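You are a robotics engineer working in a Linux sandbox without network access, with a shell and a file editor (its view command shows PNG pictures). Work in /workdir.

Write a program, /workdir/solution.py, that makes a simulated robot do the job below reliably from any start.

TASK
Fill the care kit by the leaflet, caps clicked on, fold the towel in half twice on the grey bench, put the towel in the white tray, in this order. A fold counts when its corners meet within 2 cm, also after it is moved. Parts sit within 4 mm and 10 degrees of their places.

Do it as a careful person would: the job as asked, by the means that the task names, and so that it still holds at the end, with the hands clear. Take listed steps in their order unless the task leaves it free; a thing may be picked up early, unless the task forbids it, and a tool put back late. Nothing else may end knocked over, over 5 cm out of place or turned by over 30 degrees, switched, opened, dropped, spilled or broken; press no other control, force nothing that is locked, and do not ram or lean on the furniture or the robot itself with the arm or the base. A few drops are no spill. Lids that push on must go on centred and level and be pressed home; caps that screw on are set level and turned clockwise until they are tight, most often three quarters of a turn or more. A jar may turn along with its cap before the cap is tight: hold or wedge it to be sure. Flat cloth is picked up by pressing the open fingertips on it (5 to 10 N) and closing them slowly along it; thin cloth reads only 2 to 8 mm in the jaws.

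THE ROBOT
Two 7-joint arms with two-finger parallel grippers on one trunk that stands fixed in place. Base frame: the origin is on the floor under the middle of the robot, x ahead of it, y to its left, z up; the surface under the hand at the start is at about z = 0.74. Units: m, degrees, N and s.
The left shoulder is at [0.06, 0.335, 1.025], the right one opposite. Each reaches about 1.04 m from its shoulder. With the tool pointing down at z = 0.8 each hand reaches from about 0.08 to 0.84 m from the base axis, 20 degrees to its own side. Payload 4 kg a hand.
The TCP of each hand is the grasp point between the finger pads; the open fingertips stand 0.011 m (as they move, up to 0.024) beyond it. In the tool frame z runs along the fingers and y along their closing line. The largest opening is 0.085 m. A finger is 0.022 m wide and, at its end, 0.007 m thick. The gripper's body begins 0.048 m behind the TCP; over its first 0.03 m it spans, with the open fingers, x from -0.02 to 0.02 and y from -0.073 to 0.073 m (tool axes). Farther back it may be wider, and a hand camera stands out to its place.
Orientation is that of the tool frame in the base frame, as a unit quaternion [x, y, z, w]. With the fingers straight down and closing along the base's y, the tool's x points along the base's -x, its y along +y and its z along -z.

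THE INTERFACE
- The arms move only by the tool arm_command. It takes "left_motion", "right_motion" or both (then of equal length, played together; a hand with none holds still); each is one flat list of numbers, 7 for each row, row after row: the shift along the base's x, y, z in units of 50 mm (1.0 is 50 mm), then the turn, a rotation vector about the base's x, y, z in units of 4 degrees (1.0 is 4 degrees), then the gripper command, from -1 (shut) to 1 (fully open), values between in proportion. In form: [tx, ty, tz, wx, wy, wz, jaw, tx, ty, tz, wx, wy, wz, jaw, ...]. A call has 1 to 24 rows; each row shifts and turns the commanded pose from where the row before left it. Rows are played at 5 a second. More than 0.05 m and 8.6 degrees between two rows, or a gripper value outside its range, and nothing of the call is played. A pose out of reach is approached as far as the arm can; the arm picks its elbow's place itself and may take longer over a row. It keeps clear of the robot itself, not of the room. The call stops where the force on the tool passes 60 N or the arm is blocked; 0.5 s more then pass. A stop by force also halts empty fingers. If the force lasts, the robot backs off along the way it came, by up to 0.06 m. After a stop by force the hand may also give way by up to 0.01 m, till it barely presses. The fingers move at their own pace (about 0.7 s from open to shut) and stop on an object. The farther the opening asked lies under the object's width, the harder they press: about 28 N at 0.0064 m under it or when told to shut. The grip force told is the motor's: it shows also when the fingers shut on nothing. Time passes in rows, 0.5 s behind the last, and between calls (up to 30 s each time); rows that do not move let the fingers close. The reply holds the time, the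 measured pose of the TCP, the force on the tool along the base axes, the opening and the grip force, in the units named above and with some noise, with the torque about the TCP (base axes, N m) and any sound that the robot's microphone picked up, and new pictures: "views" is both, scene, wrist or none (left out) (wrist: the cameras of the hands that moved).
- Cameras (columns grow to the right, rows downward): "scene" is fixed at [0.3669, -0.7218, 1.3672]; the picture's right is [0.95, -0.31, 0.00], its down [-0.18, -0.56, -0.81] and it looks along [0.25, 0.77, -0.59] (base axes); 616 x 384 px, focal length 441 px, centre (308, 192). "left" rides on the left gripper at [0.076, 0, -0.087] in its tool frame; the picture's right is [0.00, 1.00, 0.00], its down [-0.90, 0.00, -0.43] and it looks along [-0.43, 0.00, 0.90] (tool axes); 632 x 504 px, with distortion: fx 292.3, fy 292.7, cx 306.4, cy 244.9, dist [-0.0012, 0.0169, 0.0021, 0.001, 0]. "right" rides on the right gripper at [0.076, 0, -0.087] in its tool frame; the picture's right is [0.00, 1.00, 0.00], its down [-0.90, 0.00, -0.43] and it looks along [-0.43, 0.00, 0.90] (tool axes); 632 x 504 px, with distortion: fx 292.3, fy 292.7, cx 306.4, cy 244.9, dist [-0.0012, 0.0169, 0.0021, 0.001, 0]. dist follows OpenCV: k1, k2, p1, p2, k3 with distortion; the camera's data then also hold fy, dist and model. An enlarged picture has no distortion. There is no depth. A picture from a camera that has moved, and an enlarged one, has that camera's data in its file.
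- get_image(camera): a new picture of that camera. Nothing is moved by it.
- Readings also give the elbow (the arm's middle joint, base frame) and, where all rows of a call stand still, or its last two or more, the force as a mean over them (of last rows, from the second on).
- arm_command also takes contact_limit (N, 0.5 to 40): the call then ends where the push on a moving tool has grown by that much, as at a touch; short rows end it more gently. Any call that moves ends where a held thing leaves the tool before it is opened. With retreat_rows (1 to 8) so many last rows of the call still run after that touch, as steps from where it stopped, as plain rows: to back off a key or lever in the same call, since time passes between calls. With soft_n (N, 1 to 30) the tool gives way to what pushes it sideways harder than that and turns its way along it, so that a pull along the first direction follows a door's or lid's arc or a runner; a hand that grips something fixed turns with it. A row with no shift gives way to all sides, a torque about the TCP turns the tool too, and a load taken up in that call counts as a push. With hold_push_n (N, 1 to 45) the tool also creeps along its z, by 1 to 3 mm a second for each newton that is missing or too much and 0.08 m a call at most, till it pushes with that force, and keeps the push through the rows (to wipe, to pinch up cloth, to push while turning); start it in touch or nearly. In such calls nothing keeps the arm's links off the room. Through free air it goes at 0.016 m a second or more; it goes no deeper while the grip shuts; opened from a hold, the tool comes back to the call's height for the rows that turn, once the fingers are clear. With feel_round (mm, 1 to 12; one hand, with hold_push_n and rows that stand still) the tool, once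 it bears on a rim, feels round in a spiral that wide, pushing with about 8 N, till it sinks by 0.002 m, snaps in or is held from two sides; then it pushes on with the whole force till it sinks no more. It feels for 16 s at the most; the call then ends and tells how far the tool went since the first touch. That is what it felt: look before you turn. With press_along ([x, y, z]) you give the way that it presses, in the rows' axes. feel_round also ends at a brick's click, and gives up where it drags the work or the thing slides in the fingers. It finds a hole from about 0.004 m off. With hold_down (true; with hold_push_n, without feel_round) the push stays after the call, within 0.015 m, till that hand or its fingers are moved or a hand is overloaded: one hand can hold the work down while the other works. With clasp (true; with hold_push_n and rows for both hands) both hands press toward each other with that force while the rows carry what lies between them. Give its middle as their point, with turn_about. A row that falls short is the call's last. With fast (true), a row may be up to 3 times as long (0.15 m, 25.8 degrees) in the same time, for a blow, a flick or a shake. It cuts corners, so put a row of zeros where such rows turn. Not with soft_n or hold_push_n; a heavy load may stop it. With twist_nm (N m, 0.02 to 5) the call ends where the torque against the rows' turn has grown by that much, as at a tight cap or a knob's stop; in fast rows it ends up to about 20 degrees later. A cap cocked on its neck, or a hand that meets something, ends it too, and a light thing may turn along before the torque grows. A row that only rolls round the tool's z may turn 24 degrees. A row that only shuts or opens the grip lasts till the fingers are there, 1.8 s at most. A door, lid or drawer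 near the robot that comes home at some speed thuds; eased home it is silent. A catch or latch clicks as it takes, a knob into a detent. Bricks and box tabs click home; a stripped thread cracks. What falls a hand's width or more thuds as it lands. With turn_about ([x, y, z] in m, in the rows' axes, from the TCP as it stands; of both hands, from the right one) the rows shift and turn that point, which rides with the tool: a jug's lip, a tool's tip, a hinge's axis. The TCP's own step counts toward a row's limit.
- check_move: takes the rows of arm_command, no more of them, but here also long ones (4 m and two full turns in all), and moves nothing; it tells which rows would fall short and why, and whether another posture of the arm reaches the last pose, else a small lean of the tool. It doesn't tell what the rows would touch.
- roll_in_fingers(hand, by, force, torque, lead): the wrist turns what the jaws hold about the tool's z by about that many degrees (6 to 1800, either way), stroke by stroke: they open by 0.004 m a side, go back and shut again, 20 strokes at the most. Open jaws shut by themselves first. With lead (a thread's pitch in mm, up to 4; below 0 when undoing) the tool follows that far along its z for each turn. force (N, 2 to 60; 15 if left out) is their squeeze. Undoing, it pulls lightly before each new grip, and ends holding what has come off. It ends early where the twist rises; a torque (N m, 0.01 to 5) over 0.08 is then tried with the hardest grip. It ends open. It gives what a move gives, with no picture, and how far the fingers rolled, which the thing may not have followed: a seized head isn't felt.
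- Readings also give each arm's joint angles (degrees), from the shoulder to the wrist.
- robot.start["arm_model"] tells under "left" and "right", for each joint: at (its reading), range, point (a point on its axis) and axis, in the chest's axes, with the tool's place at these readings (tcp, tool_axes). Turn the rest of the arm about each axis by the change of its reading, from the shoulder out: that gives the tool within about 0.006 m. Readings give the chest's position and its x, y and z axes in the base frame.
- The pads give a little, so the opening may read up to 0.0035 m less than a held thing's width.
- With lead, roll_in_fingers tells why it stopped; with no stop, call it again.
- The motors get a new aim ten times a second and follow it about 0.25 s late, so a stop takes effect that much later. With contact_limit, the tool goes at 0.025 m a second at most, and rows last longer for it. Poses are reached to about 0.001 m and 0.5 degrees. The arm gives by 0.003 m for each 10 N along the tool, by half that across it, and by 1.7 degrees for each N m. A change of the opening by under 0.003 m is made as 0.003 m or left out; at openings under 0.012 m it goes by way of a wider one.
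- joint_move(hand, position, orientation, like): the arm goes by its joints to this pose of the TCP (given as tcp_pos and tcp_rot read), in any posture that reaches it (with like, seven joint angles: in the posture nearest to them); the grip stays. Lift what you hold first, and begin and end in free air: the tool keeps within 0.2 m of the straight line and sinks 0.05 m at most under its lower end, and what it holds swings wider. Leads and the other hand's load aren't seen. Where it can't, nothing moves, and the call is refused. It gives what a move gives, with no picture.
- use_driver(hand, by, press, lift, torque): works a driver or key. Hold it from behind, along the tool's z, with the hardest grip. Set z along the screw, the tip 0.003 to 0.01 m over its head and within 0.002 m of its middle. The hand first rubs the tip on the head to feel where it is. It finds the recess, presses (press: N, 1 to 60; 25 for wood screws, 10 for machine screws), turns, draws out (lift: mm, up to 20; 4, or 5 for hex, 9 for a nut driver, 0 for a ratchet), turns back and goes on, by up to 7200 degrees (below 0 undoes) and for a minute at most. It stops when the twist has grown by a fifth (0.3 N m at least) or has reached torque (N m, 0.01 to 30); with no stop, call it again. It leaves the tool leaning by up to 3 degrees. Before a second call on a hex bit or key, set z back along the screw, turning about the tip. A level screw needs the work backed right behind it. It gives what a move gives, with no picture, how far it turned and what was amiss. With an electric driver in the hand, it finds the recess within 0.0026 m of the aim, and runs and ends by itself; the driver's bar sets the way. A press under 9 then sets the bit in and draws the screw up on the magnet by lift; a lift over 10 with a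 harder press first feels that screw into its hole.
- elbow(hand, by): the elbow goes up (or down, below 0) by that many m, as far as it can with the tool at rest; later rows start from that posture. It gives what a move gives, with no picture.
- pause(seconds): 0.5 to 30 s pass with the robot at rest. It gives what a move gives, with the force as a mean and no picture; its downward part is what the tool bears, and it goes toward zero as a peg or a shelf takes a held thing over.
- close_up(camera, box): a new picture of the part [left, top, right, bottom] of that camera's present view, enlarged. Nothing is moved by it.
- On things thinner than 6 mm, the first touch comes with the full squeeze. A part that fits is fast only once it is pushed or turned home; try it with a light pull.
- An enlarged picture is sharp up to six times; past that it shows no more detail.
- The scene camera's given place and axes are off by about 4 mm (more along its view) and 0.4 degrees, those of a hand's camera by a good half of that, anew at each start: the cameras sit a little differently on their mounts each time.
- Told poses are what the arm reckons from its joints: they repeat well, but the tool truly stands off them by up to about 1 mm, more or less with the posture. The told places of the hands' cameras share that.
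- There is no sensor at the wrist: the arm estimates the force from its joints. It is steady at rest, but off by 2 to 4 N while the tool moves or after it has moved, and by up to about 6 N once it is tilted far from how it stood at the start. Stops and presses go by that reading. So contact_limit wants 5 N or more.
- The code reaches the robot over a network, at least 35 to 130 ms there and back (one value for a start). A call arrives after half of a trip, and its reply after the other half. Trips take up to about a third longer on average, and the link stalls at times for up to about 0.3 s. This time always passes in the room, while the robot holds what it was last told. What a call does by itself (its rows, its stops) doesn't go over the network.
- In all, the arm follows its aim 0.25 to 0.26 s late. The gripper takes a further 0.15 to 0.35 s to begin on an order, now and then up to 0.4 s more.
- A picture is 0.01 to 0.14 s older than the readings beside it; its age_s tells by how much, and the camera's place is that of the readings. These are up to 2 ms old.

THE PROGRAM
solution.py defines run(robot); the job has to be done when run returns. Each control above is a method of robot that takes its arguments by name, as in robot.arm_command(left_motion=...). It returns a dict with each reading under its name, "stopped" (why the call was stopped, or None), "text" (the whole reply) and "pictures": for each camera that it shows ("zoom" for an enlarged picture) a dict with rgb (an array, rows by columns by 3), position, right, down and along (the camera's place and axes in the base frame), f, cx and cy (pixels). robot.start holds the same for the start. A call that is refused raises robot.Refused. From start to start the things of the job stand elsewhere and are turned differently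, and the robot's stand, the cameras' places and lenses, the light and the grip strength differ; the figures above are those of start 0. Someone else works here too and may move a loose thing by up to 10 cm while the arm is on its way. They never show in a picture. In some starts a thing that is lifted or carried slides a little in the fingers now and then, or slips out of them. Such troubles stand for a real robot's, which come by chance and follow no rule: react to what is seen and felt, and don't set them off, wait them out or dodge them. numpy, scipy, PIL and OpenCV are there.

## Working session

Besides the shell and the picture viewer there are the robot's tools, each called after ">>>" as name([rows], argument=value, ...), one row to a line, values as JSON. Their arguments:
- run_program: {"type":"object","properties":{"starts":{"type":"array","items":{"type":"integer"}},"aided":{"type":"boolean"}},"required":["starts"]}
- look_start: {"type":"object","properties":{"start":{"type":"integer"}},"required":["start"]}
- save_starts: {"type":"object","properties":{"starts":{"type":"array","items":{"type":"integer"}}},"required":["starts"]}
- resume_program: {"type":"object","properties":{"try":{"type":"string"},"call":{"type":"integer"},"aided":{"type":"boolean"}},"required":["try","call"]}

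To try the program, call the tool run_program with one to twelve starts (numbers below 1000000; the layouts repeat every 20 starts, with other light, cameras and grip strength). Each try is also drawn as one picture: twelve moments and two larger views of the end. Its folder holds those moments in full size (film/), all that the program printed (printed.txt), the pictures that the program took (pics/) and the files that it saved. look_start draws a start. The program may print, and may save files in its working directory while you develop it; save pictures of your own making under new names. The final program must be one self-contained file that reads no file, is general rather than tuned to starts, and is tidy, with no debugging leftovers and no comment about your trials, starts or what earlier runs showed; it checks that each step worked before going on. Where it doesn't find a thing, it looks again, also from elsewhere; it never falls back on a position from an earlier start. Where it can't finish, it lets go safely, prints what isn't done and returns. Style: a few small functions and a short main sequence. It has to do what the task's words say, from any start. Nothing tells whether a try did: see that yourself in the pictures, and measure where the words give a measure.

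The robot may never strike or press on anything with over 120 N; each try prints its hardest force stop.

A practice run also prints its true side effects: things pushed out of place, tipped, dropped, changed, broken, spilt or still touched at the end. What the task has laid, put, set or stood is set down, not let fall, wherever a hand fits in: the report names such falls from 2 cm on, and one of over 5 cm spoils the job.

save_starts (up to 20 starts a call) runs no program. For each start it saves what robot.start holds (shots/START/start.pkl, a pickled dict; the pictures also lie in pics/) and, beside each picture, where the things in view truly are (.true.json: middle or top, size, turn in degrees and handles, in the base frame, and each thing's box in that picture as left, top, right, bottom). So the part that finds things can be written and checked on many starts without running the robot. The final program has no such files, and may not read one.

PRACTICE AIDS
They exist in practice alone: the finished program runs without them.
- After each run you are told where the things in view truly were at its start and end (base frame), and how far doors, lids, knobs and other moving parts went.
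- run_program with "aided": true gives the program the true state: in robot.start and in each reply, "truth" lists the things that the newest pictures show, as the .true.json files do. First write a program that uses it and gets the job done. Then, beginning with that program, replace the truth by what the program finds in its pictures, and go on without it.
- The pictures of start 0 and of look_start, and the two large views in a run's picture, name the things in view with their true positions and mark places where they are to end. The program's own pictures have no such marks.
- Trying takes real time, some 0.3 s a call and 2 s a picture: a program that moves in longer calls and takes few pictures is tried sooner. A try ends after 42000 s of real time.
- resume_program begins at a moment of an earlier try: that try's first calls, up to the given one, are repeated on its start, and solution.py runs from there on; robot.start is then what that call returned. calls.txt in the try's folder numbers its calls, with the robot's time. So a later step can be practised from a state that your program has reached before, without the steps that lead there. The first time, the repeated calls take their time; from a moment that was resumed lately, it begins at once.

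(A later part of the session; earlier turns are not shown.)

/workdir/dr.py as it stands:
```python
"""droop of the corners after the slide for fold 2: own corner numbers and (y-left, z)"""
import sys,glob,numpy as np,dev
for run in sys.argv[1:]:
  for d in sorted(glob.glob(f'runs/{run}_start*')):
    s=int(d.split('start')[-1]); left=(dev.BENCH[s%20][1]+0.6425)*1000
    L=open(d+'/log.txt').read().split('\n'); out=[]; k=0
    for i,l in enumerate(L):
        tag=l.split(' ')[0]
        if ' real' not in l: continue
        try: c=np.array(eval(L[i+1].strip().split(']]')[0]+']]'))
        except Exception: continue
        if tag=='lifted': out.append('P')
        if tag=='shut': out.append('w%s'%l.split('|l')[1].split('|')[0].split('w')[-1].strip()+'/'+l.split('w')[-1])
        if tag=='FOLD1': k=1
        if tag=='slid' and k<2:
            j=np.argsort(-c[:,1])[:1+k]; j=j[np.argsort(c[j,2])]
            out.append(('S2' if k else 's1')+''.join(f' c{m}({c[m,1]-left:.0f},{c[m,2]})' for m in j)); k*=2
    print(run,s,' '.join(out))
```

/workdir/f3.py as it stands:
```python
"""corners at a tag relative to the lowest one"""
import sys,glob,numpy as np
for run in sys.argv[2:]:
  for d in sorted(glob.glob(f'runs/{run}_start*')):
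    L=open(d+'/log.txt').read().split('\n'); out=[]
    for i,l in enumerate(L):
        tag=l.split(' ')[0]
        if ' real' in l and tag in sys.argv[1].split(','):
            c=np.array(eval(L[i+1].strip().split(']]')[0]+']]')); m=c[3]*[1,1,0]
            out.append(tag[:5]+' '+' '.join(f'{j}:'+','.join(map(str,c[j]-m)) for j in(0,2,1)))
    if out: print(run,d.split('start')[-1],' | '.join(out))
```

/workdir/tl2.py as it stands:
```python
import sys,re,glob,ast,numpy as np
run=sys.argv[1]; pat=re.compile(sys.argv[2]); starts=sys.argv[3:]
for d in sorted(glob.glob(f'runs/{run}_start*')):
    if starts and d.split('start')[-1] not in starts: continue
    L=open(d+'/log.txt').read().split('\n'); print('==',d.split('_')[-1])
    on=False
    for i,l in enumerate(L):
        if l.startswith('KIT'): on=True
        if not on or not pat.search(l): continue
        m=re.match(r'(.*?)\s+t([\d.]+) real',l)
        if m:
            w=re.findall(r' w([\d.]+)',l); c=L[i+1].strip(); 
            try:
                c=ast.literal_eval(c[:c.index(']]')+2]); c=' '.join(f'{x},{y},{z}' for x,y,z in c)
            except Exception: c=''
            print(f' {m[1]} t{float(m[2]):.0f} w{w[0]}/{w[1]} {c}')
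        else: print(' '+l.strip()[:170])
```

>>> run_program(starts=[180,181,182,183,184,189,193,194,195,196,197,199], aided=true)

```text
start 180: the program ran to its end; ended at 100 s after 39 calls; force stops 0; side effects: none; picture: runs/053_start180/film.png
truly, at the start (base frame, m): white tray middle [0.571, -0.221, 0.751], turned 165.0 degrees; lens mist bottle middle [0.512, -0.21, 0.781], turned 165.0 degrees; black dust blower middle [0.622, -0.237, 0.79], turned 165.0 degrees; anti-fog dropper middle [0.643, -0.18, 0.774], turned 165.0 degrees; seal grease pot middle [0.585, -0.165, 0.761], turned 165.0 degrees; purple lens brush middle [0.527, -0.15, 0.773], turned 165.0 degrees; yellow swab tube middle [0.563, -0.223, 0.775], turned 165.0 degrees; blue mist cap middle [0.664, -0.128, 0.756], turned 165.0 degrees; green dropper cap middle [0.534, -0.094, 0.754], turned 165.0 degrees; orange grease lid middle [0.618, -0.116, 0.749], turned 165.0 degrees; purple brush cap middle [0.573, -0.104, 0.757], turned 165.0 degrees; towel middle [0.605, 0.154, 0.766], its own corners [[0.695, 0.095, 0.742], [0.683, 0.203, 0.741], [0.529, 0.182, 0.741], [0.552, 0.093, 0.741]], 29% lying open; grey bench top [0.748, -0.236, 0.74], turned 90.0 degrees; white tray top [0.585, -0.168, 0.744], turned 165.0 degrees
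truly, at the end (base frame, m): white tray middle [0.571, -0.221, 0.751], turned 165.0 degrees; lens mist bottle middle [0.512, -0.21, 0.781], turned 165.0 degrees; black dust blower middle [0.622, -0.237, 0.79], turned 165.0 degrees; anti-fog dropper middle [0.643, -0.18, 0.774], turned 165.0 degrees; seal grease pot middle [0.585, -0.165, 0.761], turned 165.0 degrees; purple lens brush middle [0.527, -0.15, 0.773], turned 165.0 degrees; yellow swab tube middle [0.563, -0.223, 0.775], turned 165.0 degrees; blue mist cap middle [0.664, -0.128, 0.756], turned 165.0 degrees; green dropper cap middle [0.534, -0.094, 0.754], turned 165.0 degrees; orange grease lid middle [0.618, -0.116, 0.749], turned 165.0 degrees; purple brush cap middle [0.573, -0.104, 0.757], turned 165.0 degrees; towel middle [0.526, 0.245, 0.742], its own corners [[0.375, 0.092, 0.744], [0.369, 0.379, 0.741], [0.661, 0.392, 0.741], [0.661, 0.099, 0.756]], 99% lying open; grey bench top [0.748, -0.236, 0.74], turned 90.0 degrees; white tray top [0.585, -0.168, 0.744], turned 165.0 degrees

start 181: the program ran to its end; ended at 165 s after 66 calls; force stops 0; side effects: none; picture: runs/053_start181/film.png
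truly, at the start (base frame, m): white tray middle [0.536, -0.372, 0.751], turned 1.0 degrees; lens mist bottle middle [0.596, -0.367, 0.781], turned 1.0 degrees; black dust blower middle [0.482, -0.37, 0.79], turned 1.0 degrees; anti-fog dropper middle [0.477, -0.431, 0.774], turned 1.0 degrees; seal grease pot middle [0.537, -0.43, 0.761], turned 1.0 degrees; purple lens brush middle [0.597, -0.429, 0.773], turned 1.0 degrees; yellow swab tube middle [0.543, -0.368, 0.775], turned 1.0 degrees; blue mist cap middle [0.471, -0.487, 0.756], turned 0.0 degrees; green dropper cap middle [0.605, -0.485, 0.754], turned 0.0 degrees; orange grease lid middle [0.518, -0.486, 0.749], turned 0.0 degrees; purple brush cap middle [0.565, -0.486, 0.757], turned 0.0 degrees; towel middle [0.494, 0.056, 0.768], its own corners [[0.596, 0.022, 0.742], [0.56, 0.118, 0.741], [0.413, 0.06, 0.742], [0.461, -0.016, 0.741]], 29% lying open; grey bench top [0.648, -0.286, 0.74], turned 90.0 degrees; white tray top [0.536, -0.427, 0.744], turned 1.0 degrees
truly, at the end (base frame, m): white tray middle [0.536, -0.372, 0.751], turned 1.0 degrees; lens mist bottle middle [0.596, -0.367, 0.781], turned 1.0 degrees; black dust blower middle [0.482, -0.37, 0.79], turned 1.0 degrees; anti-fog dropper middle [0.477, -0.431, 0.774], turned 1.0 degrees; seal grease pot middle [0.537, -0.43, 0.761], turned 1.0 degrees; purple lens brush middle [0.597, -0.429, 0.773], turned 1.0 degrees; yellow swab tube middle [0.543, -0.368, 0.775], turned 1.0 degrees; blue mist cap middle [0.471, -0.487, 0.756], turned 0.0 degrees; green dropper cap middle [0.605, -0.485, 0.754], turned 0.0 degrees; orange grease lid middle [0.518, -0.486, 0.749], turned 0.0 degrees; purple brush cap middle [0.565, -0.486, 0.757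], turned 0.0 degrees; towel middle [0.56, 0.145, 0.742], its own corners [[0.395, 0.022, 0.75], [0.428, 0.303, 0.741], [0.722, 0.263, 0.741], [0.678, -0.018, 0.743]], 98% lying open; grey bench top [0.648, -0.286, 0.74], turned 90.0 degrees; white tray top [0.536, -0.427, 0.744], turned 1.0 degrees; care kit leaflet middle [0.771, -0.203, 0.873], turned -91.0 degrees

start 182: the program ran to its end; ended at 300 s after 137 calls; force stops 0; side effects: dry towel on the floor; picture: runs/053_start182/film.png
truly, at the start (base frame, m): white tray middle [0.555, -0.325, 0.751], turned 172.0 degrees; lens mist bottle middle [0.495, -0.321, 0.781], turned 172.0 degrees; black dust blower middle [0.608, -0.335, 0.79], turned 172.0 degrees; anti-fog dropper middle [0.622, -0.276, 0.774], turned 172.0 degrees; seal grease pot middle [0.563, -0.268, 0.761], turned 172.0 degrees; purple lens brush middle [0.503, -0.26, 0.773], turned 172.0 degrees; yellow swab tube middle [0.547, -0.328, 0.775], turned 172.0 degrees; blue mist cap middle [0.635, -0.221, 0.756], turned 172.0 degrees; green dropper cap middle [0.503, -0.203, 0.754], turned 172.0 degrees; orange grease lid middle [0.589, -0.215, 0.749], turned 172.0 degrees; purple brush cap middle [0.542, -0.209, 0.757], turned 172.0 degrees; towel middle [0.534, 0.06, 0.769], its own corners [[0.62, -0.006, 0.744], [0.615, 0.103, 0.741], [0.46, 0.092, 0.742], [0.479, 0.002, 0.741]], 28% lying open; grey bench top [0.698, -0.336, 0.74], turned 90.0 degrees; white tray top [0.562, -0.271, 0.744], turned 172.0 degrees; care kit leaflet middle [0.823, -0.236, 0.873], turned -90.0 degrees
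truly, at the end (base frame, m): white tray middle [0.555, -0.325, 0.751], turned 172.0 degrees; lens mist bottle middle [0.495, -0.321, 0.781], turned 172.0 degrees; black dust blower middle [0.608, -0.335, 0.79], turned 172.0 degrees; anti-fog dropper middle [0.622, -0.276, 0.774], turned 172.0 degrees; seal grease pot middle [0.563, -0.268, 0.761], turned 172.0 degrees; purple lens brush middle [0.503, -0.26, 0.773], turned 172.0 degrees; yellow swab tube middle [0.547, -0.328, 0.775], turned 172.0 degrees; blue mist cap middle [0.635, -0.221, 0.756], turned 172.0 degrees; green dropper cap middle [0.503, -0.203, 0.754], turned 172.0 degrees; orange grease lid middle [0.589, -0.215, 0.749], turned 172.0 degrees; purple brush cap middle [0.542, -0.209, 0.757], turned 172.0 degrees; towel middle [0.486, 0.383, 0.014], its own corners [[0.407, 0.339, 0.04], [0.541, 0.304, 0.013], [0.54, 0.357, 0.026], [0.382, 0.404, 0.001]], 29% lying open; grey bench top [0.698, -0.336, 0.74], turned 90.0 degrees; white tray top [0.562, -0.271, 0.744], turned 172.0 degrees; care kit leaflet middle [0.823, -0.236, 0.873], turned -90.0 degrees

start 183: the program ran to its end; ended at 100 s after 40 calls; force stops 0; side effects: none; picture: runs/053_start183/film.png
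truly, at the start (base frame, m): white tray middle [0.532, -0.418, 0.751], turned -14.0 degrees; lens mist bottle middle [0.591, -0.428, 0.781], turned -14.0 degrees; black dust blower middle [0.48, -0.403, 0.79], turned -14.0 degrees; anti-fog dropper middle [0.46, -0.46, 0.774], turned -14.0 degrees; seal grease pot middle [0.518, -0.474, 0.761], turned -14.0 degrees; purple lens brush middle [0.577, -0.488, 0.773], turned -14.0 degrees; yellow swab tube middle [0.54, -0.416, 0.775], turned -14.0 degrees; blue mist cap middle [0.441, -0.513, 0.756], turned -14.0 degrees; green dropper cap middle [0.571, -0.545, 0.754], turned -14.0 degrees; orange grease lid middle [0.487, -0.524, 0.749], turned -14.0 degrees; purple brush cap middle [0.532, -0.535, 0.757], turned -14.0 degrees; towel middle [0.608, 0.063, 0.767], its own corners [[0.701, 0.018, 0.741], [0.673, 0.116, 0.741], [0.528, 0.081, 0.741], [0.565, -0.004, 0.741]], 29% lying open; grey bench top [0.748, -0.336, 0.74], turned 90.0 degrees; white tray top [0.519, -0.471, 0.744], turned -14.0 degrees; care kit leaflet middle [0.872, -0.231, 0.873], turned -77.0 degrees
truly, at the end (base frame, m): white tray middle [0.532, -0.418, 0.751], turned -14.0 degrees; lens mist bottle middle [0.591, -0.428, 0.781], turned -14.0 degrees; black dust blower middle [0.48, -0.403, 0.79], turned -14.0 degrees; anti-fog dropper middle [0.46, -0.46, 0.774], turned -14.0 degrees; seal grease pot middle [0.518, -0.474, 0.761], turned -14.0 degrees; purple lens brush middle [0.577, -0.488, 0.773], turned -14.0 degrees; yellow swab tube middle [0.54, -0.416, 0.775], turned -14.0 degrees; blue mist cap middle [0.441, -0.513, 0.756], turned -14.0 degrees; green dropper cap middle [0.571, -0.545, 0.754], turned -14.0 degrees;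 orange grease lid middle [0.487, -0.524, 0.749], turned -14.0 degrees; purple brush cap middle [0.532, -0.535, 0.757], turned -14.0 degrees; towel middle [0.536, 0.114, 0.743], its own corners [[0.408, -0.052, 0.741], [0.392, 0.228, 0.741], [0.673, 0.251, 0.741], [0.679, 0.016, 0.756]], 91% lying open; grey bench top [0.748, -0.336, 0.74], turned 90.0 degrees; white tray top [0.519, -0.471, 0.744], turned -14.0 degrees

start 184: the program ran to its end; ended at 259 s after 117 calls; force stops 0; side effects: dry towel on the floor; picture: runs/053_start184/film.png
truly, at the start (base frame, m): white tray middle [0.471, -0.333, 0.751], turned -21.0 degrees; lens mist bottle middle [0.529, -0.351, 0.781], turned -21.0 degrees; black dust blower middle [0.421, -0.312, 0.79], turned -21.0 degrees; anti-fog dropper middle [0.394, -0.365, 0.774], turned -21.0 degrees; seal grease pot middle [0.45, -0.387, 0.761], turned -21.0 degrees; purple lens brush middle [0.506, -0.409, 0.773], turned -21.0 degrees; yellow swab tube middle [0.479, -0.332, 0.775], turned -21.0 degrees; blue mist cap middle [0.369, -0.415, 0.756], turned -21.0 degrees; green dropper cap middle [0.494, -0.464, 0.754], turned -21.0 degrees; orange grease lid middle [0.412, -0.432, 0.749], turned -21.0 degrees; purple brush cap middle [0.456, -0.449, 0.757], turned -21.0 degrees; towel middle [0.496, 0.055, 0.766], its own corners [[0.594, 0.018, 0.742], [0.575, 0.106, 0.741], [0.416, 0.062, 0.742], [0.464, -0.017, 0.741]], 29% lying open; grey bench top [0.698, -0.286, 0.74], turned 90.0 degrees; white tray top [0.451, -0.384, 0.744], turned -21.0 degrees
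truly, at the end (base frame, m): white tray middle [0.471, -0.333, 0.751], turned -21.0 degrees; lens mist bottle middle [0.529, -0.351, 0.781], turned -21.0 degrees; black dust blower middle [0.421, -0.312, 0.79], turned -21.0 degrees; anti-fog dropper middle [0.394, -0.365, 0.774], turned -21.0 degrees; seal grease pot middle [0.45, -0.387, 0.761], turned -21.0 degrees; purple lens brush middle [0.506, -0.409, 0.773], turned -21.0 degrees; yellow swab tube middle [0.479, -0.332, 0.775], turned -21.0 degrees; blue mist cap middle [0.369, -0.415, 0.756], turned -21.0 degrees; green dropper cap middle [0.494, -0.464, 0.754], turned -21.0 degrees; orange grease lid middle [0.412, -0.432, 0.749], turned -21.0 degrees; purple brush cap middle [0.456, -0.449, 0.757], turned -21.0 degrees; towel middle [0.491, 0.43, 0.014], its own corners [[0.589, 0.521, 0.01], [0.479, 0.377, 0.024], [0.397, 0.381, 0.009], [0.442, 0.478, 0.015]], 32% lying open; grey bench top [0.698, -0.286, 0.74], turned 90.0 degrees; white tray top [0.451, -0.384, 0.744], turned -21.0 degrees; care kit leaflet middle [0.824, -0.148, 0.873], turned -85.0 degrees

start 189: the program ran to its end; ended at 287 s after 133 calls; force stops 0; side effects: none; picture: runs/053_start189/film.png
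truly, at the start (base frame, m): white tray middle [0.533, -0.183, 0.751], turned -176.0 degrees; lens mist bottle middle [0.473, -0.191, 0.781], turned -176.0 degrees; black dust blower middle [0.587, -0.182, 0.79], turned -176.0 degrees; anti-fog dropper middle [0.589, -0.121, 0.774], turned -176.0 degrees; seal grease pot middle [0.529, -0.125, 0.761], turned -176.0 degrees; purple lens brush middle [0.469, -0.129, 0.773], turned -176.0 degrees; yellow swab tube middle [0.526, -0.187, 0.775], turned -176.0 degrees; blue mist cap middle [0.592, -0.065, 0.756], turned -176.0 degrees; green dropper cap middle [0.458, -0.073, 0.754], turned -176.0 degrees; orange grease lid middle [0.545, -0.068, 0.749], turned -176.0 degrees; purple brush cap middle [0.498, -0.071, 0.757], turned -176.0 degrees; towel middle [0.571, 0.153, 0.77], its own corners [[0.656, 0.087, 0.745], [0.645, 0.192, 0.741], [0.493, 0.175, 0.742], [0.519, 0.091, 0.741]], 28% lying open; grey bench top [0.748, -0.236, 0.74], turned 90.0 degrees; white tray top [0.53, -0.128, 0.744], turned -176.0 degrees; care kit leaflet middle [0.868, -0.1, 0.873], turned -90.0 degrees
truly, at the end (base frame, m): white tray middle [0.533, -0.183, 0.751], turned -176.0 degrees; lens mist bottle middle [0.473, -0.191, 0.781], turned -176.0 degrees; black dust blower middle [0.587, -0.182, 0.79], turned -176.0 degrees; anti-fog dropper middle [0.589, -0.121, 0.774], turned -176.0 degrees; seal grease pot middle [0.529, -0.125, 0.761], turned -176.0 degrees; purple lens brush middle [0.469, -0.129, 0.773], turned -176.0 degrees; yellow swab tube middle [0.526, -0.187, 0.775], turned -176.0 degrees; blue mist cap middle [0.592, -0.065, 0.756], turned -176.0 degrees; green dropper cap middle [0.458, -0.073, 0.754],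 turned -176.0 degrees; orange grease lid middle [0.545, -0.068, 0.749], turned -176.0 degrees; purple brush cap middle [0.498, -0.071, 0.757], turned -176.0 degrees; towel middle [0.597, 0.133, 0.749], its own corners [[0.507, 0.189, 0.741], [0.545, 0.185, 0.758], [0.53, 0.186, 0.75], [0.508, 0.187, 0.752]], 25% lying open; grey bench top [0.748, -0.236, 0.74], turned 90.0 degrees; white tray top [0.53, -0.128, 0.744], turned -176.0 degrees; care kit leaflet middle [0.868, -0.1, 0.873], turned -90.0 degrees

start 193: the program ran to its end; ended at 270 s after 123 calls; force stops 0; side effects: none; picture: runs/053_start193/film.png
truly, at the start (base frame, m): white tray middle [0.503, -0.4, 0.751], turned -90.0 degrees; lens mist bottle middle [0.507, -0.46, 0.781], turned -90.0 degrees; black dust blower middle [0.505, -0.346, 0.79], turned -90.0 degrees; anti-fog dropper middle [0.445, -0.34, 0.774], turned -90.0 degrees; seal grease pot middle [0.445, -0.4, 0.761], turned -90.0 degrees; purple lens brush middle [0.445, -0.46, 0.773], turned -90.0 degrees; yellow swab tube middle [0.507, -0.407, 0.775], turned -90.0 degrees; blue mist cap middle [0.389, -0.334, 0.756], turned -90.0 degrees; green dropper cap middle [0.389, -0.468, 0.754], turned -90.0 degrees; orange grease lid middle [0.389, -0.381, 0.749], turned -90.0 degrees; purple brush cap middle [0.389, -0.428, 0.757], turned -90.0 degrees; towel middle [0.531, 0.025, 0.768], its own corners [[0.625, -0.022, 0.744], [0.596, 0.074, 0.741], [0.448, 0.036, 0.741], [0.487, -0.046, 0.741]], 29% lying open; grey bench top [0.698, -0.336, 0.74], turned 90.0 degrees; white tray top [0.448, -0.4, 0.744], turned -90.0 degrees
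truly, at the end (base frame, m): white tray middle [0.503, -0.4, 0.751], turned -90.0 degrees; lens mist bottle middle [0.507, -0.46, 0.781], turned -90.0 degrees; black dust blower middle [0.505, -0.346, 0.79], turned -90.0 degrees; anti-fog dropper middle [0.445, -0.34, 0.774], turned -90.0 degrees; seal grease pot middle [0.445, -0.4, 0.761], turned -90.0 degrees; purple lens brush middle [0.445, -0.46, 0.773], turned -90.0 degrees; yellow swab tube middle [0.507, -0.407, 0.775], turned -90.0 degrees; blue mist cap middle [0.389, -0.334, 0.756], turned -90.0 degrees; green dropper cap middle [0.389, -0.468, 0.754], turned -90.0 degrees; orange grease lid middle [0.389, -0.381, 0.749], turned -90.0 degrees; purple brush cap middle [0.389, -0.428, 0.757], turned -90.0 degrees; towel middle [0.546, 0.032, 0.748], its own corners [[0.47, 0.097, 0.742], [0.498, 0.092, 0.757], [0.473, 0.098, 0.744], [0.471, 0.093, 0.743]], 25% lying open; grey bench top [0.698, -0.336, 0.74], turned 90.0 degrees; white tray top [0.448, -0.4, 0.744], turned -90.0 degrees; care kit leaflet middle [0.825, -0.217, 0.873], turned -85.0 degrees

start 194: the program ran to its end; ended at 135 s after 56 calls; force stops 0; side effects: none; picture: runs/053_start194/film.png
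truly, at the start (base frame, m): white tray middle [0.515, -0.288, 0.751], turned 178.0 degrees; lens mist bottle middle [0.455, -0.29, 0.781], turned 178.0 degrees; black dust blower middle [0.569, -0.291, 0.79], turned 178.0 degrees; anti-fog dropper middle [0.577, -0.232, 0.774], turned 178.0 degrees; seal grease pot middle [0.517, -0.23, 0.761], turned 178.0 degrees; purple lens brush middle [0.457, -0.228, 0.773], turned 178.0 degrees; yellow swab tube middle [0.508, -0.292, 0.775], turned 178.0 degrees; blue mist cap middle [0.584, -0.176, 0.756], turned 178.0 degrees; green dropper cap middle [0.45, -0.172, 0.754], turned 178.0 degrees; orange grease lid middle [0.537, -0.174, 0.749], turned 178.0 degrees; purple brush cap middle [0.49, -0.173, 0.757], turned 178.0 degrees; towel middle [0.496, 0.072, 0.771], its own corners [[0.602, 0.046, 0.741], [0.551, 0.141, 0.741], [0.421, 0.068, 0.742], [0.473, 0.018, 0.741]], 29% lying open; grey bench top [0.698, -0.286, 0.74], turned 90.0 degrees; white tray top [0.517, -0.233, 0.744], turned 178.0 degrees; care kit leaflet middle [0.827, -0.171, 0.873], turned -87.0 degrees
truly, at the end (base frame, m): white tray middle [0.515, -0.288, 0.751], turned 178.0 degrees; lens mist bottle middle [0.455, -0.29, 0.781], turned 178.0 degrees; black dust blower middle [0.569, -0.291, 0.79], turned 178.0 degrees; anti-fog dropper middle [0.577, -0.232, 0.774], turned 178.0 degrees; seal grease pot middle [0.517, -0.23, 0.761], turned 178.0 degrees; purple lens brush middle [0.457, -0.228, 0.773], turned 178.0 degrees; yellow swab tube middle [0.508, -0.292, 0.775], turned 178.0 degrees; blue mist cap middle [0.584, -0.176, 0.756], turned 178.0 degrees; green dropper cap middle [0.45, -0.172, 0.754], turned 178.0 degrees;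 orange grease lid middle [0.537, -0.174, 0.749], turned 178.0 degrees; purple brush cap middle [0.49, -0.173, 0.757], turned 178.0 degrees; towel middle [0.512, 0.19, 0.743], its own corners [[0.641, 0.044, 0.75], [0.371, 0.056, 0.741], [0.395, 0.224, 0.742], [0.65, 0.319, 0.757]], 83% lying open; grey bench top [0.698, -0.286, 0.74], turned 90.0 degrees; white tray top [0.517, -0.233, 0.744], turned 178.0 degrees; care kit leaflet middle [0.827, -0.171, 0.873], turned -87.0 degrees

start 195: the program ran to its end; ended at 156 s after 63 calls; force stops 0; side effects: none; picture: runs/053_start195/film.png
truly, at the start (base frame, m): white tray middle [0.511, -0.341, 0.751], turned -175.0 degrees; lens mist bottle middle [0.452, -0.35, 0.781], turned -175.0 degrees; black dust blower middle [0.565, -0.338, 0.79], turned -175.0 degrees; anti-fog dropper middle [0.566, -0.278, 0.774], turned -175.0 degrees; seal grease pot middle [0.506, -0.283, 0.761], turned -175.0 degrees; purple lens brush middle [0.447, -0.288, 0.773], turned -175.0 degrees; yellow swab tube middle [0.504, -0.345, 0.775], turned -175.0 degrees; blue mist cap middle [0.568, -0.222, 0.756], turned -175.0 degrees; green dropper cap middle [0.434, -0.233, 0.754], turned -175.0 degrees; orange grease lid middle [0.521, -0.226, 0.749], turned -175.0 degrees; purple brush cap middle [0.474, -0.229, 0.757], turned -175.0 degrees; towel middle [0.483, 0.056, 0.769], its own corners [[0.567, -0.013, 0.741], [0.558, 0.096, 0.741], [0.41, 0.082, 0.742], [0.431, 0.009, 0.741]], 29% lying open; grey bench top [0.648, -0.336, 0.74], turned 90.0 degrees; white tray top [0.507, -0.286, 0.744], turned -175.0 degrees; care kit leaflet middle [0.773, -0.239, 0.873], turned -85.0 degrees; teal t-shirt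 middle [0.658, -0.856, 0.772], its own corners (two of the hem, then the upper outer ends) [[0.643, -0.77, 0.742], [0.662, -0.847, 0.741], [0.559, -0.904, 0.741], [0.732, -0.799, 0.741]], the middle of its top edge [0.63, -0.946, 0.742], 21% lying open
truly, at the end (base frame, m): white tray middle [0.511, -0.341, 0.751], turned -175.0 degrees; lens mist bottle middle [0.452, -0.35, 0.781], turned -175.0 degrees; black dust blower middle [0.565, -0.338, 0.79], turned -175.0 degrees; anti-fog dropper middle [0.566, -0.278, 0.774], turned -175.0 degrees; seal grease pot middle [0.506, -0.283, 0.761], turned -175.0 degrees; purple lens brush middle [0.447, -0.288, 0.773], turned -175.0 degrees; yellow swab tube middle [0.504, -0.345, 0.775], turned -175.0 degrees; blue mist cap middle [0.568, -0.222, 0.756], turned -175.0 degrees; green dropper cap middle [0.434, -0.233, 0.754], turned -175.0 degrees; orange grease lid middle [0.521, -0.226, 0.749], turned -175.0 degrees; purple brush cap middle [0.474, -0.229, 0.757], turned -175.0 degrees; towel middle [0.52, 0.114, 0.747], its own corners [[0.492, -0.061, 0.765], [0.394, 0.207, 0.741], [0.521, 0.284, 0.745], [0.511, 0.008, 0.767]], 54% lying open; grey bench top [0.648, -0.336, 0.74], turned 90.0 degrees; white tray top [0.507, -0.286, 0.744], turned -175.0 degrees; care kit leaflet middle [0.773, -0.239, 0.873], turned -85.0 degrees

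start 196: the program ran to its end; ended at 262 s after 121 calls; force stops 0; side effects: none; picture: runs/053_start196/film.png
truly, at the start (base frame, m): white tray middle [0.538, -0.286, 0.751], turned -148.0 degrees; lens mist bottle middle [0.49, -0.321, 0.781], turned -148.0 degrees; black dust blower middle [0.585, -0.259, 0.79], turned -148.0 degrees; anti-fog dropper middle [0.559, -0.205, 0.774], turned -148.0 degrees; seal grease pot middle [0.508, -0.237, 0.761], turned -148.0 degrees; purple lens brush middle [0.457, -0.269, 0.773], turned -148.0 degrees; yellow swab tube middle [0.535, -0.293, 0.775], turned -148.0 degrees; blue mist cap middle [0.534, -0.154, 0.756], turned -148.0 degrees; green dropper cap middle [0.42, -0.225, 0.754], turned -148.0 degrees; orange grease lid middle [0.494, -0.179, 0.749], turned -148.0 degrees; purple brush cap middle [0.454, -0.204, 0.757], turned -148.0 degrees; towel middle [0.635, 0.043, 0.769], its own corners [[0.728, -0.009, 0.744], [0.707, 0.091, 0.741], [0.554, 0.055, 0.742], [0.591, -0.024, 0.741]], 28% lying open; grey bench top [0.748, -0.336, 0.74], turned 90.0 degrees; white tray top [0.509, -0.239, 0.744], turned -148.0 degrees; care kit leaflet middle [0.868, -0.2, 0.873], turned -90.0 degrees
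truly, at the end (base frame, m): white tray middle [0.538, -0.286, 0.751], turned -148.0 degrees; lens mist bottle middle [0.49, -0.321, 0.781], turned -148.0 degrees; black dust blower middle [0.585, -0.259, 0.79], turned -148.0 degrees; anti-fog dropper middle [0.559, -0.205, 0.774], turned -148.0 degrees; seal grease pot middle [0.508, -0.237, 0.761], turned -148.0 degrees; purple lens brush middle [0.457, -0.269, 0.773], turned -148.0 degrees; yellow swab tube middle [0.535, -0.293, 0.775], turned -148.0 degrees; blue mist cap middle [0.534, -0.154, 0.756], turned -148.0 degrees; green dropper cap middle [0.42, -0.225, 0.754], turned -148.0 degrees; orange grease lid middle [0.494, -0.179, 0.749], turned -148.0 degrees; purple brush cap middle [0.454, -0.204, 0.757], turned -148.0 degrees; towel middle [0.597, 0.027, 0.749], its own corners [[0.518, 0.085, 0.741], [0.542, 0.08, 0.755], [0.523, 0.094, 0.745], [0.521, 0.093, 0.742]], 26% lying open; grey bench top [0.748, -0.336, 0.74], turned 90.0 degrees; white tray top [0.509, -0.239, 0.744], turned -148.0 degrees; care kit leaflet middle [0.868, -0.2, 0.873], turned -90.0 degrees

start 197: the program ran to its end; ended at 101 s after 40 calls; force stops 0; side effects: none; picture: runs/053_start197/film.png
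truly, at the start (base frame, m): white tray middle [0.55, -0.323, 0.751], turned 31.0 degrees; lens mist bottle middle [0.599, -0.288, 0.781], turned 31.0 degrees; black dust blower middle [0.503, -0.349, 0.79], turned 31.0 degrees; anti-fog dropper middle [0.529, -0.404, 0.774], turned 31.0 degrees; seal grease pot middle [0.58, -0.373, 0.761], turned 31.0 degrees; purple lens brush middle [0.631, -0.341, 0.773], turned 31.0 degrees; yellow swab tube middle [0.554, -0.316, 0.775], turned 31.0 degrees; blue mist cap middle [0.553, -0.455, 0.756], turned 31.0 degrees; green dropper cap middle [0.667, -0.385, 0.754], turned 31.0 degrees; orange grease lid middle [0.593, -0.43, 0.749], turned 31.0 degrees; purple brush cap middle [0.633, -0.406, 0.757], turned 31.0 degrees; towel middle [0.6, 0.142, 0.771], its own corners [[0.697, 0.093, 0.744], [0.667, 0.191, 0.741], [0.521, 0.15, 0.742], [0.561, 0.069, 0.741]], 28% lying open; grey bench top [0.748, -0.236, 0.74], turned 90.0 degrees; white tray top [0.579, -0.37, 0.744], turned 31.0 degrees
truly, at the end (base frame, m): white tray middle [0.55, -0.323, 0.751], turned 31.0 degrees; lens mist bottle middle [0.599, -0.288, 0.781], turned 31.0 degrees; black dust blower middle [0.503, -0.349, 0.79], turned 31.0 degrees; anti-fog dropper middle [0.529, -0.404, 0.774], turned 31.0 degrees; seal grease pot middle [0.58, -0.373, 0.761], turned 31.0 degrees; purple lens brush middle [0.631, -0.341, 0.773], turned 31.0 degrees; yellow swab tube middle [0.554, -0.316, 0.775], turned 31.0 degrees; blue mist cap middle [0.553, -0.455, 0.756], turned 31.0 degrees; green dropper cap middle [0.667, -0.385, 0.754], turned 31.0 degrees; orange grease lid middle [0.593, -0.43, 0.749], turned 31.0 degrees; purple brush cap middle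 [0.633, -0.406, 0.757], turned 31.0 degrees; towel middle [0.532, 0.212, 0.743], its own corners [[0.392, 0.071, 0.741], [0.378, 0.303, 0.741], [0.671, 0.334, 0.741], [0.647, 0.1, 0.755]], 77% lying open; grey bench top [0.748, -0.236, 0.74], turned 90.0 degrees; white tray top [0.579, -0.37, 0.744], turned 31.0 degrees; care kit leaflet middle [0.872, -0.126, 0.873], turned -99.0 degrees

start 199: the program ran to its end; ended at 289 s after 128 calls; force stops 0; side effects: none; picture: runs/053_start199/film.png
truly, at the start (base frame, m): white tray middle [0.488, -0.366, 0.751], turned -21.0 degrees; lens mist bottle middle [0.545, -0.384, 0.781], turned -21.0 degrees; black dust blower middle [0.438, -0.345, 0.79], turned -21.0 degrees; anti-fog dropper middle [0.411, -0.399, 0.774], turned -21.0 degrees; seal grease pot middle [0.467, -0.42, 0.761], turned -21.0 degrees; purple lens brush middle [0.523, -0.442, 0.773], turned -21.0 degrees; yellow swab tube middle [0.496, -0.365, 0.775], turned -21.0 degrees; blue mist cap middle [0.386, -0.449, 0.756], turned -21.0 degrees; green dropper cap middle [0.511, -0.497, 0.754], turned -21.0 degrees; orange grease lid middle [0.43, -0.466, 0.749], turned -21.0 degrees; purple brush cap middle [0.473, -0.482, 0.757], turned -21.0 degrees; towel middle [0.466, 0.15, 0.767], its own corners [[0.542, 0.08, 0.746], [0.562, 0.176, 0.741], [0.393, 0.19, 0.741], [0.406, 0.098, 0.741]], 29% lying open; grey bench top [0.648, -0.286, 0.74], turned 90.0 degrees; white tray top [0.468, -0.417, 0.744], turned -21.0 degrees; teal t-shirt middle [0.657, -0.806, 0.772], its own corners (two of the hem, then the upper outer ends) [[0.643, -0.721, 0.742], [0.661, -0.798, 0.741], [0.559, -0.854, 0.741], [0.731, -0.749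, 0.741]], the middle of its top edge [0.629, -0.896, 0.742], 21% lying open
truly, at the end (base frame, m): white tray middle [0.488, -0.366, 0.751], turned -21.0 degrees; lens mist bottle middle [0.545, -0.384, 0.781], turned -21.0 degrees; black dust blower middle [0.438, -0.345, 0.79], turned -21.0 degrees; anti-fog dropper middle [0.411, -0.399, 0.774], turned -21.0 degrees; seal grease pot middle [0.467, -0.42, 0.761], turned -21.0 degrees; purple lens brush middle [0.523, -0.442, 0.773], turned -21.0 degrees; yellow swab tube middle [0.496, -0.365, 0.775], turned -21.0 degrees; blue mist cap middle [0.386, -0.449, 0.756], turned -21.0 degrees; green dropper cap middle [0.511, -0.497, 0.754], turned -21.0 degrees; orange grease lid middle [0.43, -0.466, 0.749], turned -21.0 degrees; purple brush cap middle [0.473, -0.482, 0.757], turned -21.0 degrees; towel middle [0.553, 0.187, 0.75], its own corners [[0.65, 0.161, 0.744], [0.647, 0.159, 0.743], [0.655, 0.165, 0.744], [0.519, 0.191, 0.768]], 26% lying open; grey bench top [0.648, -0.286, 0.74], turned 90.0 degrees; white tray top [0.468, -0.417, 0.744], turned -21.0 degrees; care kit leaflet middle [0.77, -0.181, 0.873], turned -95.0 degrees
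```

```bash
cd /workdir; python3 dr.py 053; python3 f3.py FOLD1,FOLD2,off,END 053; python3 tl2.py 053 'VARIANT|anew|SPOILT|Not done|in tray|look area'
```

```text
053 180 w3.2/3.5 P w6.4/7.7 P
053 181 w1.9/7.9 P s1 c2(28,-7) P
053 182 w4.7/6.8 P w6.1/6.5 P s1 c1(17,-24) P S2 c1(28,-16) c2(23,-10)
053 183 w4.8/3.6 P w6.0/2.8 P
053 184 w4.3/3.2 P s1 c2(28,-3) P S2 c2(32,-17) c1(26,-17)
053 189 w3.2/7.9 P s1 c2(28,-9) P S2 c1(14,-18) c2(26,-6)
053 193 w8.4/6.8 P s1 c2(28,-9) P S2 c1(7,-14) c2(30,-9)
053 194 w6.4/3.2 P w3.2/2.4 P w3.2/6.8 P
053 195 w8.9/10.1 P s1 c2(28,-10) P
053 196 w3.0/3.3 P s1 c2(29,-5) P S2 c1(11,-22) c2(26,-13)
053 197 w5.3/8.7 P w7.1/2.5 P
053 199 w6.7/3.2 P w2.3/6.7 P s1 c1(22,-16) P S2 c2(26,-12) c1(24,-8)
053 182 off 0:-14,13,20 2:17,287,2 1:29,295,1 | FOLD1 0:-14,13,20 2:17,287,2 1:29,295,1 | off 0:-14,14,20 2:3,12,11 1:14,3,13 | FOLD2 0:-14,14,20 2:3,12,11 1:14,3,13
053 184 off 0:10,-8,9 2:51,287,2 1:43,281,2 | FOLD1 0:10,-8,9 2:51,287,2 1:43,281,2 | off 0:12,-9,1 2:53,-23,10 1:21,-6,29 | FOLD2 0:12,-9,1 2:53,-23,10 1:21,-6,29
053 189 off 0:-7,0,1 2:33,287,10 1:30,288,1 | FOLD1 0:-7,0,1 2:33,287,10 1:30,288,1 | off 0:-7,-1,1 2:4,15,8 1:8,21,17 | FOLD2 0:-7,-1,1 2:4,15,8 1:8,21,17 | off 0:2,3,1 2:21,-1,12 1:36,-3,19 | END 0:-1,2,1 2:22,-1,10 1:37,-2,18
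053 193 off 0:-3,2,12 2:79,279,13 1:67,267,1 | FOLD1 0:-3,2,12 2:79,279,13 1:67,267,1 | off 0:-4,0,2 2:-4,-2,5 1:6,20,17 | FOLD2 0:-4,0,2 2:-4,-2,5 1:6,20,17 | off 0:-1,4,2 2:2,5,4 1:27,-1,17 | END 0:-1,4,2 2:2,5,4 1:27,-1,17
053 196 off 0:4,-5,1 2:55,281,15 1:58,279,1 | FOLD1 0:4,-5,1 2:55,281,15 1:58,279,1 | off 0:4,-4,1 2:1,-2,3 1:19,10,17 | FOLD2 0:4,-4,1 2:1,-2,3 1:19,10,17 | off 0:-3,-8,1 2:2,1,5 1:21,-13,15 | END 0:-3,-8,1 2:2,1,5 1:21,-13,15
053 199 off 0:-11,2,6 2:35,294,3 1:37,291,4 | FOLD1 0:-11,2,6 2:35,294,3 1:37,291,4 | off 0:-11,1,6 2:9,6,6 1:10,6,4 | FOLD2 0:-11,1,6 2:9,6,6 1:10,6,4
== start180
== start181
== start182
== start183
== start184
== start189
== start193
== start194
== start195
== start196
== start197
== start199
```

```bash
cd /workdir && cat tl2.py; ls runs/053_start180 | head -30; for s in 180 181 182 183 184; do echo == $s; cut -c1-220 runs/053_start$s/printed.txt | head -70; done
```

```text
import sys,re,glob,ast,numpy as np
run=sys.argv[1]; pat=re.compile(sys.argv[2]); starts=sys.argv[3:]
for d in sorted(glob.glob(f'runs/{run}_start*')):
    if starts and d.split('start')[-1] not in starts: continue
    L=open(d+'/log.txt').read().split('\n'); print('==',d.split('_')[-1])
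    on=False
    for i,l in enumerate(L):
        if l.startswith('KIT'): on=True
        if not on or not pat.search(l): continue
        m=re.match(r'(.*?)\s+t([\d.]+) real',l)
        if m:
            w=re.findall(r' w([\d.]+)',l); c=L[i+1].strip(); 
            try:
                c=ast.literal_eval(c[:c.index(']]')+2]); c=' '.join(f'{x},{y},{z}' for x,y,z in c)
            except Exception: c=''
            print(f' {m[1]} t{float(m[2]):.0f} w{w[0]}/{w[1]} {c}')
        else: print(' '+l.strip()[:170])
calls.txt
film
film.png
joints.jsonl
log.txt
pics
printed.txt
snap_00_look.pkl
snap_01_lifted.pkl
snap_02_look.pkl
snap_03_lifted.pkl
solution.py
== 180
== 181
== 182
== 183
== 184
```

```bash
cd /workdir && sed -i "s/    on=False/    on=not any(l.startswith('KIT') for l in L)/" tl2.py && python3 tl2.py 053 'VARIANT|anew|SPOILT|Not done|in tray|look area|edge |gripped'
```

```text
== start180
 VARIANT Fp
 look area 0.0235 t23 w85.1/85.1 695,95,2 683,203,1 529,182,1 552,93,1
 look area 0.0625 t64 w85.1/85.1 652,112,13 659,278,1 390,302,1 427,52,1
 look area 0.0857 t100 w84.0/83.5 375,92,4 369,379,1 661,392,1 661,99,16
 Not done: fold the towel twice, put the towel in the tray (dev time limit).
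== start181
 VARIANT Aa
 look area 0.0227 t25 w85.2/85.2 596,22,2 560,118,1 413,60,2 461,-16,1
 look area 0.0717 t63 w83.5/84.7 621,77,1 553,258,4 342,297,3 381,10,1
 edge -0.001 overhang 0.023
 gripped t119 w1.7/1.7 549,55,1 535,284,4 334,383,9 335,106,33
 Beginning anew: the corners are not clean
 look area 0.0845 t164 w85.2/85.2 395,22,10 428,303,1 722,263,1 678,-18,3
 Not done: fold the towel twice, put the towel in the tray (dev time limit).
== start182
 VARIANT Gl
 look area 0.0222 t21 w85.1/85.1 620,-6,4 615,103,1 460,92,2 479,2,1
 look area 0.0539 t57 w84.4/85.1 647,25,2 616,101,1 340,105,1 426,-97,1
 look area 0.0742 t92 w85.1/85.1 380,-44,8 343,245,1 533,191,3 613,7,8
 edge 0.0 overhang 0.018
 gripped t146 w2.1/2.1 348,61,38 355,338,10 520,243,3 549,42,9
 edge 0.0 overhang 0.025
 gripped t205 w2.5/85.1 402,57,20 419,343,1 409,335,0 417,46,1
 edge 0.0 overhang 0.008
 edge 0.0 overhang 0.024
 gripped t255 w0.0/85.1 407,339,-700 541,304,-727 540,357,-714 382,404,-739
 edge 0.0 overhang 0.024
 gripped t284 w0.0/85.1 407,339,-700 541,304,-727 540,357,-714 382,404,-739
 Beginning anew: the left hand did not get the towel's edge
 Not done: fold the towel twice, put the towel in the tray (the towel was not found on the bench).
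== start183
 VARIANT Pp
 look area 0.0229 t24 w85.2/85.2 701,18,1 673,116,1 528,81,1 565,-4,1
 look area 0.0485 t66 w83.6/84.0 663,-3,1 656,160,1 475,206,2 442,-36,1
 look area 0.0783 t100 w85.2/83.2 408,-52,1 392,228,1 673,251,1 679,16,16
 Not done: fold the towel twice, put the towel in the tray (dev time limit).
== start184
 VARIANT Fa
 look area 0.0234 t31 w85.1/85.1 594,18,2 575,106,1 416,62,2 464,-17,1
 look area 0.0693 t70 w84.1/85.1 610,86,1 641,250,1 401,337,3 392,43,1
 edge 0.0 overhang 0.025
 gripped t125 w2.0/1.6 572,50,1 661,305,1 382,384,8 381,106,28
 edge 0.0 overhang 0.025
 gripped t184 w2.9/85.1 433,98,9 431,392,2 426,395,12 421,105,4
 edge -0.004 overhang 0.018
 edge -0.004 overhang 0.006
 edge 0.0 overhang 0.027
 gripped t243 w0.0/85.1 589,521,-730 479,377,-716 397,381,-731 442,478,-725
 Beginning anew: the left hand did not get the towel's edge
 Not done: fold the towel twice, put the towel in the tray (the towel was not found on the bench).
== start189
 VARIANT Al
 look area 0.0220 t23 w85.2/85.2 656,87,5 645,192,1 493,175,2 519,91,1
 look area 0.0697 t65 w84.0/83.3 649,133,9 651,286,1 402,362,2 424,70,1
 edge 0.0 overhang 0.023
 gripped t119 w1.6/1.6 602,105,6 638,339,1 402,435,10 398,159,36
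 edge 0.0 overhang 0.025
 gripped t178 w10.8/85.2 447,141,1 458,429,-8 448,430,7 454,142,6
 edge 0.0 overhang 0.021
 gripped t207 w4.0/85.2 448,140,1 458,427,-7 447,431,2 455,141,6
 edge 0.0 overhang 0.021
 gripped t248 w4.0/85.2 449,448,0 470,427,23 461,431,16 445,439,8
 in tray [[-81, 64], [-43, 60], [-58, 61], [-80, 62]]
== start193
 VARIANT Gp
 look area 0.0235 t25 w85.3/85.3 625,-22,4 596,74,1 448,36,1 487,-46,1
 look area 0.0699 t64 w83.1/85.3 623,18,5 597,168,1 355,221,1 405,-65,1
 edge 0.0 overhang 0.023
 gripped t120 w1.5/1.5 552,16,1 575,230,1 353,334,8 347,60,34
 edge -0.012 overhang 0.031
 gripped t188 w2.5/85.3 445,48,12 452,321,-8 438,339,9 448,47,12
 edge -0.007 overhang 0.032
 gripped t230 w4.0/85.3 448,349,8 465,340,23 447,351,11 447,346,8
 in tray [[-69, 72], [-41, 67], [-66, 73], [-68, 68]]
== start194
 VARIANT Pa
 look area 0.0219 t27 w85.2/85.2 602,46,1 551,141,1 421,68,2 473,18,1
 look area 0.0385 t64 w83.2/83.6 618,68,2 626,178,1 428,189,2 389,91,1
 look area 0.0577 t100 w85.2/85.2 371,23,5 346,217,12 543,115,7 648,58,15
 look area 0.0724 t135 w85.2/85.2 641,44,10 371,56,1 395,224,2 650,319,17
 Not done: fold the towel twice, put the towel in the tray (dev time limit).
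== start195
 VARIANT Fl
 look area 0.0220 t23 w85.2/85.2 567,-13,1 558,96,1 410,82,2 431,9,1
 look area 0.0734 t63 w85.2/83.5 610,-14,7 617,209,1 383,275,2 359,-13,1
 edge 0.0 overhang 0.023
 gripped t117 w1.7/1.9 480,-6,1 644,237,12 374,335,9 379,51,28
 Beginning anew: a corner is not where it should be
 look area 0.0456 t156 w85.2/84.7 492,-61,25 394,207,1 521,284,5 511,8,27
 Not done: fold the towel twice, put the towel in the tray (dev time limit).
== start196
 VARIANT Ap
 look area 0.0223 t24 w85.1/85.1 728,-9,4 707,91,1 554,55,2 591,-24,1
 look area 0.0642 t64 w85.1/85.1 642,12,14 652,157,1 395,204,2 464,-80,1
 edge 0.0 overhang 0.024
 gripped t119 w1.5/1.5 620,3,1 630,200,1 402,334,10 398,58,35
 edge 0.0 overhang 0.021
 gripped t178 w3.3/85.1 449,45,1 473,336,-2 448,339,11 444,49,2
 edge -0.003 overhang 0.023
 gripped t221 w4.1/85.1 445,340,3 452,324,23 444,346,7 446,344,6
 in tray [[-70, 61], [-46, 56], [-65, 70], [-67, 69]]
== start197
 VARIANT Ga
 look area 0.0221 t25 w85.3/85.3 697,93,4 667,191,1 521,150,2 561,69,1
 look area 0.0522 t65 w84.3/84.3 675,159,20 644,259,3 394,286,2 417,66,1
 look area 0.0656 t101 w84.0/83.1 392,71,1 378,303,1 671,334,1 647,100,15
 Not done: fold the towel twice, put the towel in the tray (dev time limit).
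== start199
 VARIANT Pl
 look area 0.0224 t23 w85.3/85.3 542,80,6 562,176,1 393,190,1 406,98,1
 look area 0.0494 t60 w85.3/85.3 604,86,8 616,306,6 423,196,1 387,98,1
 look area 0.0693 t94 w85.3/85.3 337,36,20 317,310,1 490,206,32 610,55,15
 edge 0.0 overhang 0.02
 gripped t147 w1.7/1.7 306,106,42 318,385,10 452,237,14 522,59,15
 edge 0.0 overhang 0.022
 gripped t218 w2.3/85.3 377,91,6 386,385,1 387,389,1 388,90,1
 edge 0.0 overhang 0.03
 gripped t259 w4.1/85.3 375,390,18 380,371,15 381,374,18 376,382,-4
 Beginning anew: the right hand did not get all layers
 look area 0.0212 t289 w83.5/85.3 650,161,4 647,159,3 655,165,4 519,191,28
 Not done: fold the towel twice, put the towel in the tray (dev time limit).
```

```bash
cd /workdir && cat pv2.py | head -40; ls runs/053_start189/*.pkl runs/053_start182/*.pkl | xargs -n1 basename | tr '\n' ' '; python3 pv2.py 6 330 0.2 '053_182,184,189,193,196,199:FOLD1:left:m' '053_182,184,189,193,196,199:FOLD2:left:m' '053_189,193,196:END:right:m'
```

```text
"""pv2.py ncols width half 'RUN_s1,s2:tagregex:cam:cornerindex|m[:nth]' : plan views round one own corner"""
import sys,glob,pickle,re,numpy as np,cv2
from sol import *
cols,W,half=int(sys.argv[1]),int(sys.argv[2]),float(sys.argv[3]); tiles=[]
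for a in sys.argv[4:]:
    run,tag,cam,which,*lim=a.split(':'); r,ss=run.split('_')
    for s in ss.split(','):
        fs=[f for f in sorted(glob.glob(f'runs/{r}_start{s}/snap_*.pkl')) if re.fullmatch(r'(\d+_)?('+tag+')',f.split('snap_')[-1][:-4])]
        if lim: fs=[fs[int(k)] for k in lim[0].split(',') if -len(fs)<=int(k)<len(fs)]
        for f in fs:
            d=pickle.load(open(f,'rb')); c=d['corners']; p=d['zoom'].get(cam) or d['wide'].get(cam)
            if p is None: continue
            ctr=c.mean(0) if which=='m' else c[int(which)]
            plan=Plan(ctr,half,2*half/W,BENCH_Z+0.003); im=plan.draw(p,p['rgb'])[::-1,::-1,::-1][:W,:W].copy()
            for j,k in enumerate(c):
                pp=p['position']; g=pp+(k-pp)*(plan.z-pp[2])/(k[2]-pp[2]); i,jj=plan.size-1-plan.index(g)
                if abs(i)<5000 and abs(jj)<5000: cv2.circle(im,(int(jj),int(i)),2,[(0,0,255),(0,255,0),(255,0,0),(255,0,255)][j],-1)
            t=f"{s} {f.split('snap_')[-1][:-4]} z{((c[:,2]-.74)*1000).round().astype(int).tolist()}"; cv2.putText(im,t,(3,12),0,0.42,(0,0,0),3); cv2.putText(im,t,(3,12),0,0.42,(255,255,255),1); tiles.append(im)
while len(tiles)%cols: tiles.append(tiles[0]*0)
cv2.imwrite('viz/a.png',np.vstack([np.hstack(tiles[i:i+cols]) for i in range(0,len(tiles),cols)])); print(len(tiles))
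snap_00_look.pkl snap_01_lifted.pkl snap_02_look.pkl snap_03_lifted.pkl snap_04_look.pkl snap_05_find.pkl snap_06_find.pkl snap_07_find.pkl snap_08_gripped.pkl snap_09_lifted.pkl snap_10_arc.pkl snap_11_arc.pkl snap_12_off.pkl snap_13_FOLD1.pkl snap_14_find.pkl snap_15_find.pkl snap_16_gripped.pkl snap_17_arc2.pkl snap_18_over.pkl snap_19_off.pkl snap_20_find.pkl snap_21_FOLD2.pkl snap_22_find.pkl snap_23_find.pkl snap_24_gripped.pkl snap_25_find.pkl snap_26_gripped.pkl snap_00_look.pkl snap_01_lifted.pkl snap_02_look.pkl snap_03_find.pkl snap_04_find.pkl snap_05_find.pkl snap_06_gripped.pkl snap_07_lifted.pkl snap_08_arc.pkl snap_09_arc.pkl snap_10_off.pkl snap_11_FOLD1.pkl snap_12_find.pkl snap_13_find.pkl snap_14_gripped.pkl snap_15_find.pkl snap_16_gripped.pkl snap_17_arc2.pkl snap_18_over.pkl snap_19_off.pkl snap_20_find.pkl snap_21_FOLD2.pkl snap_22_find.pkl snap_23_gripped.pkl snap_24_offered.pkl snap_25_laid.pkl snap_26_off.pkl snap_27_END.pkl 18
```

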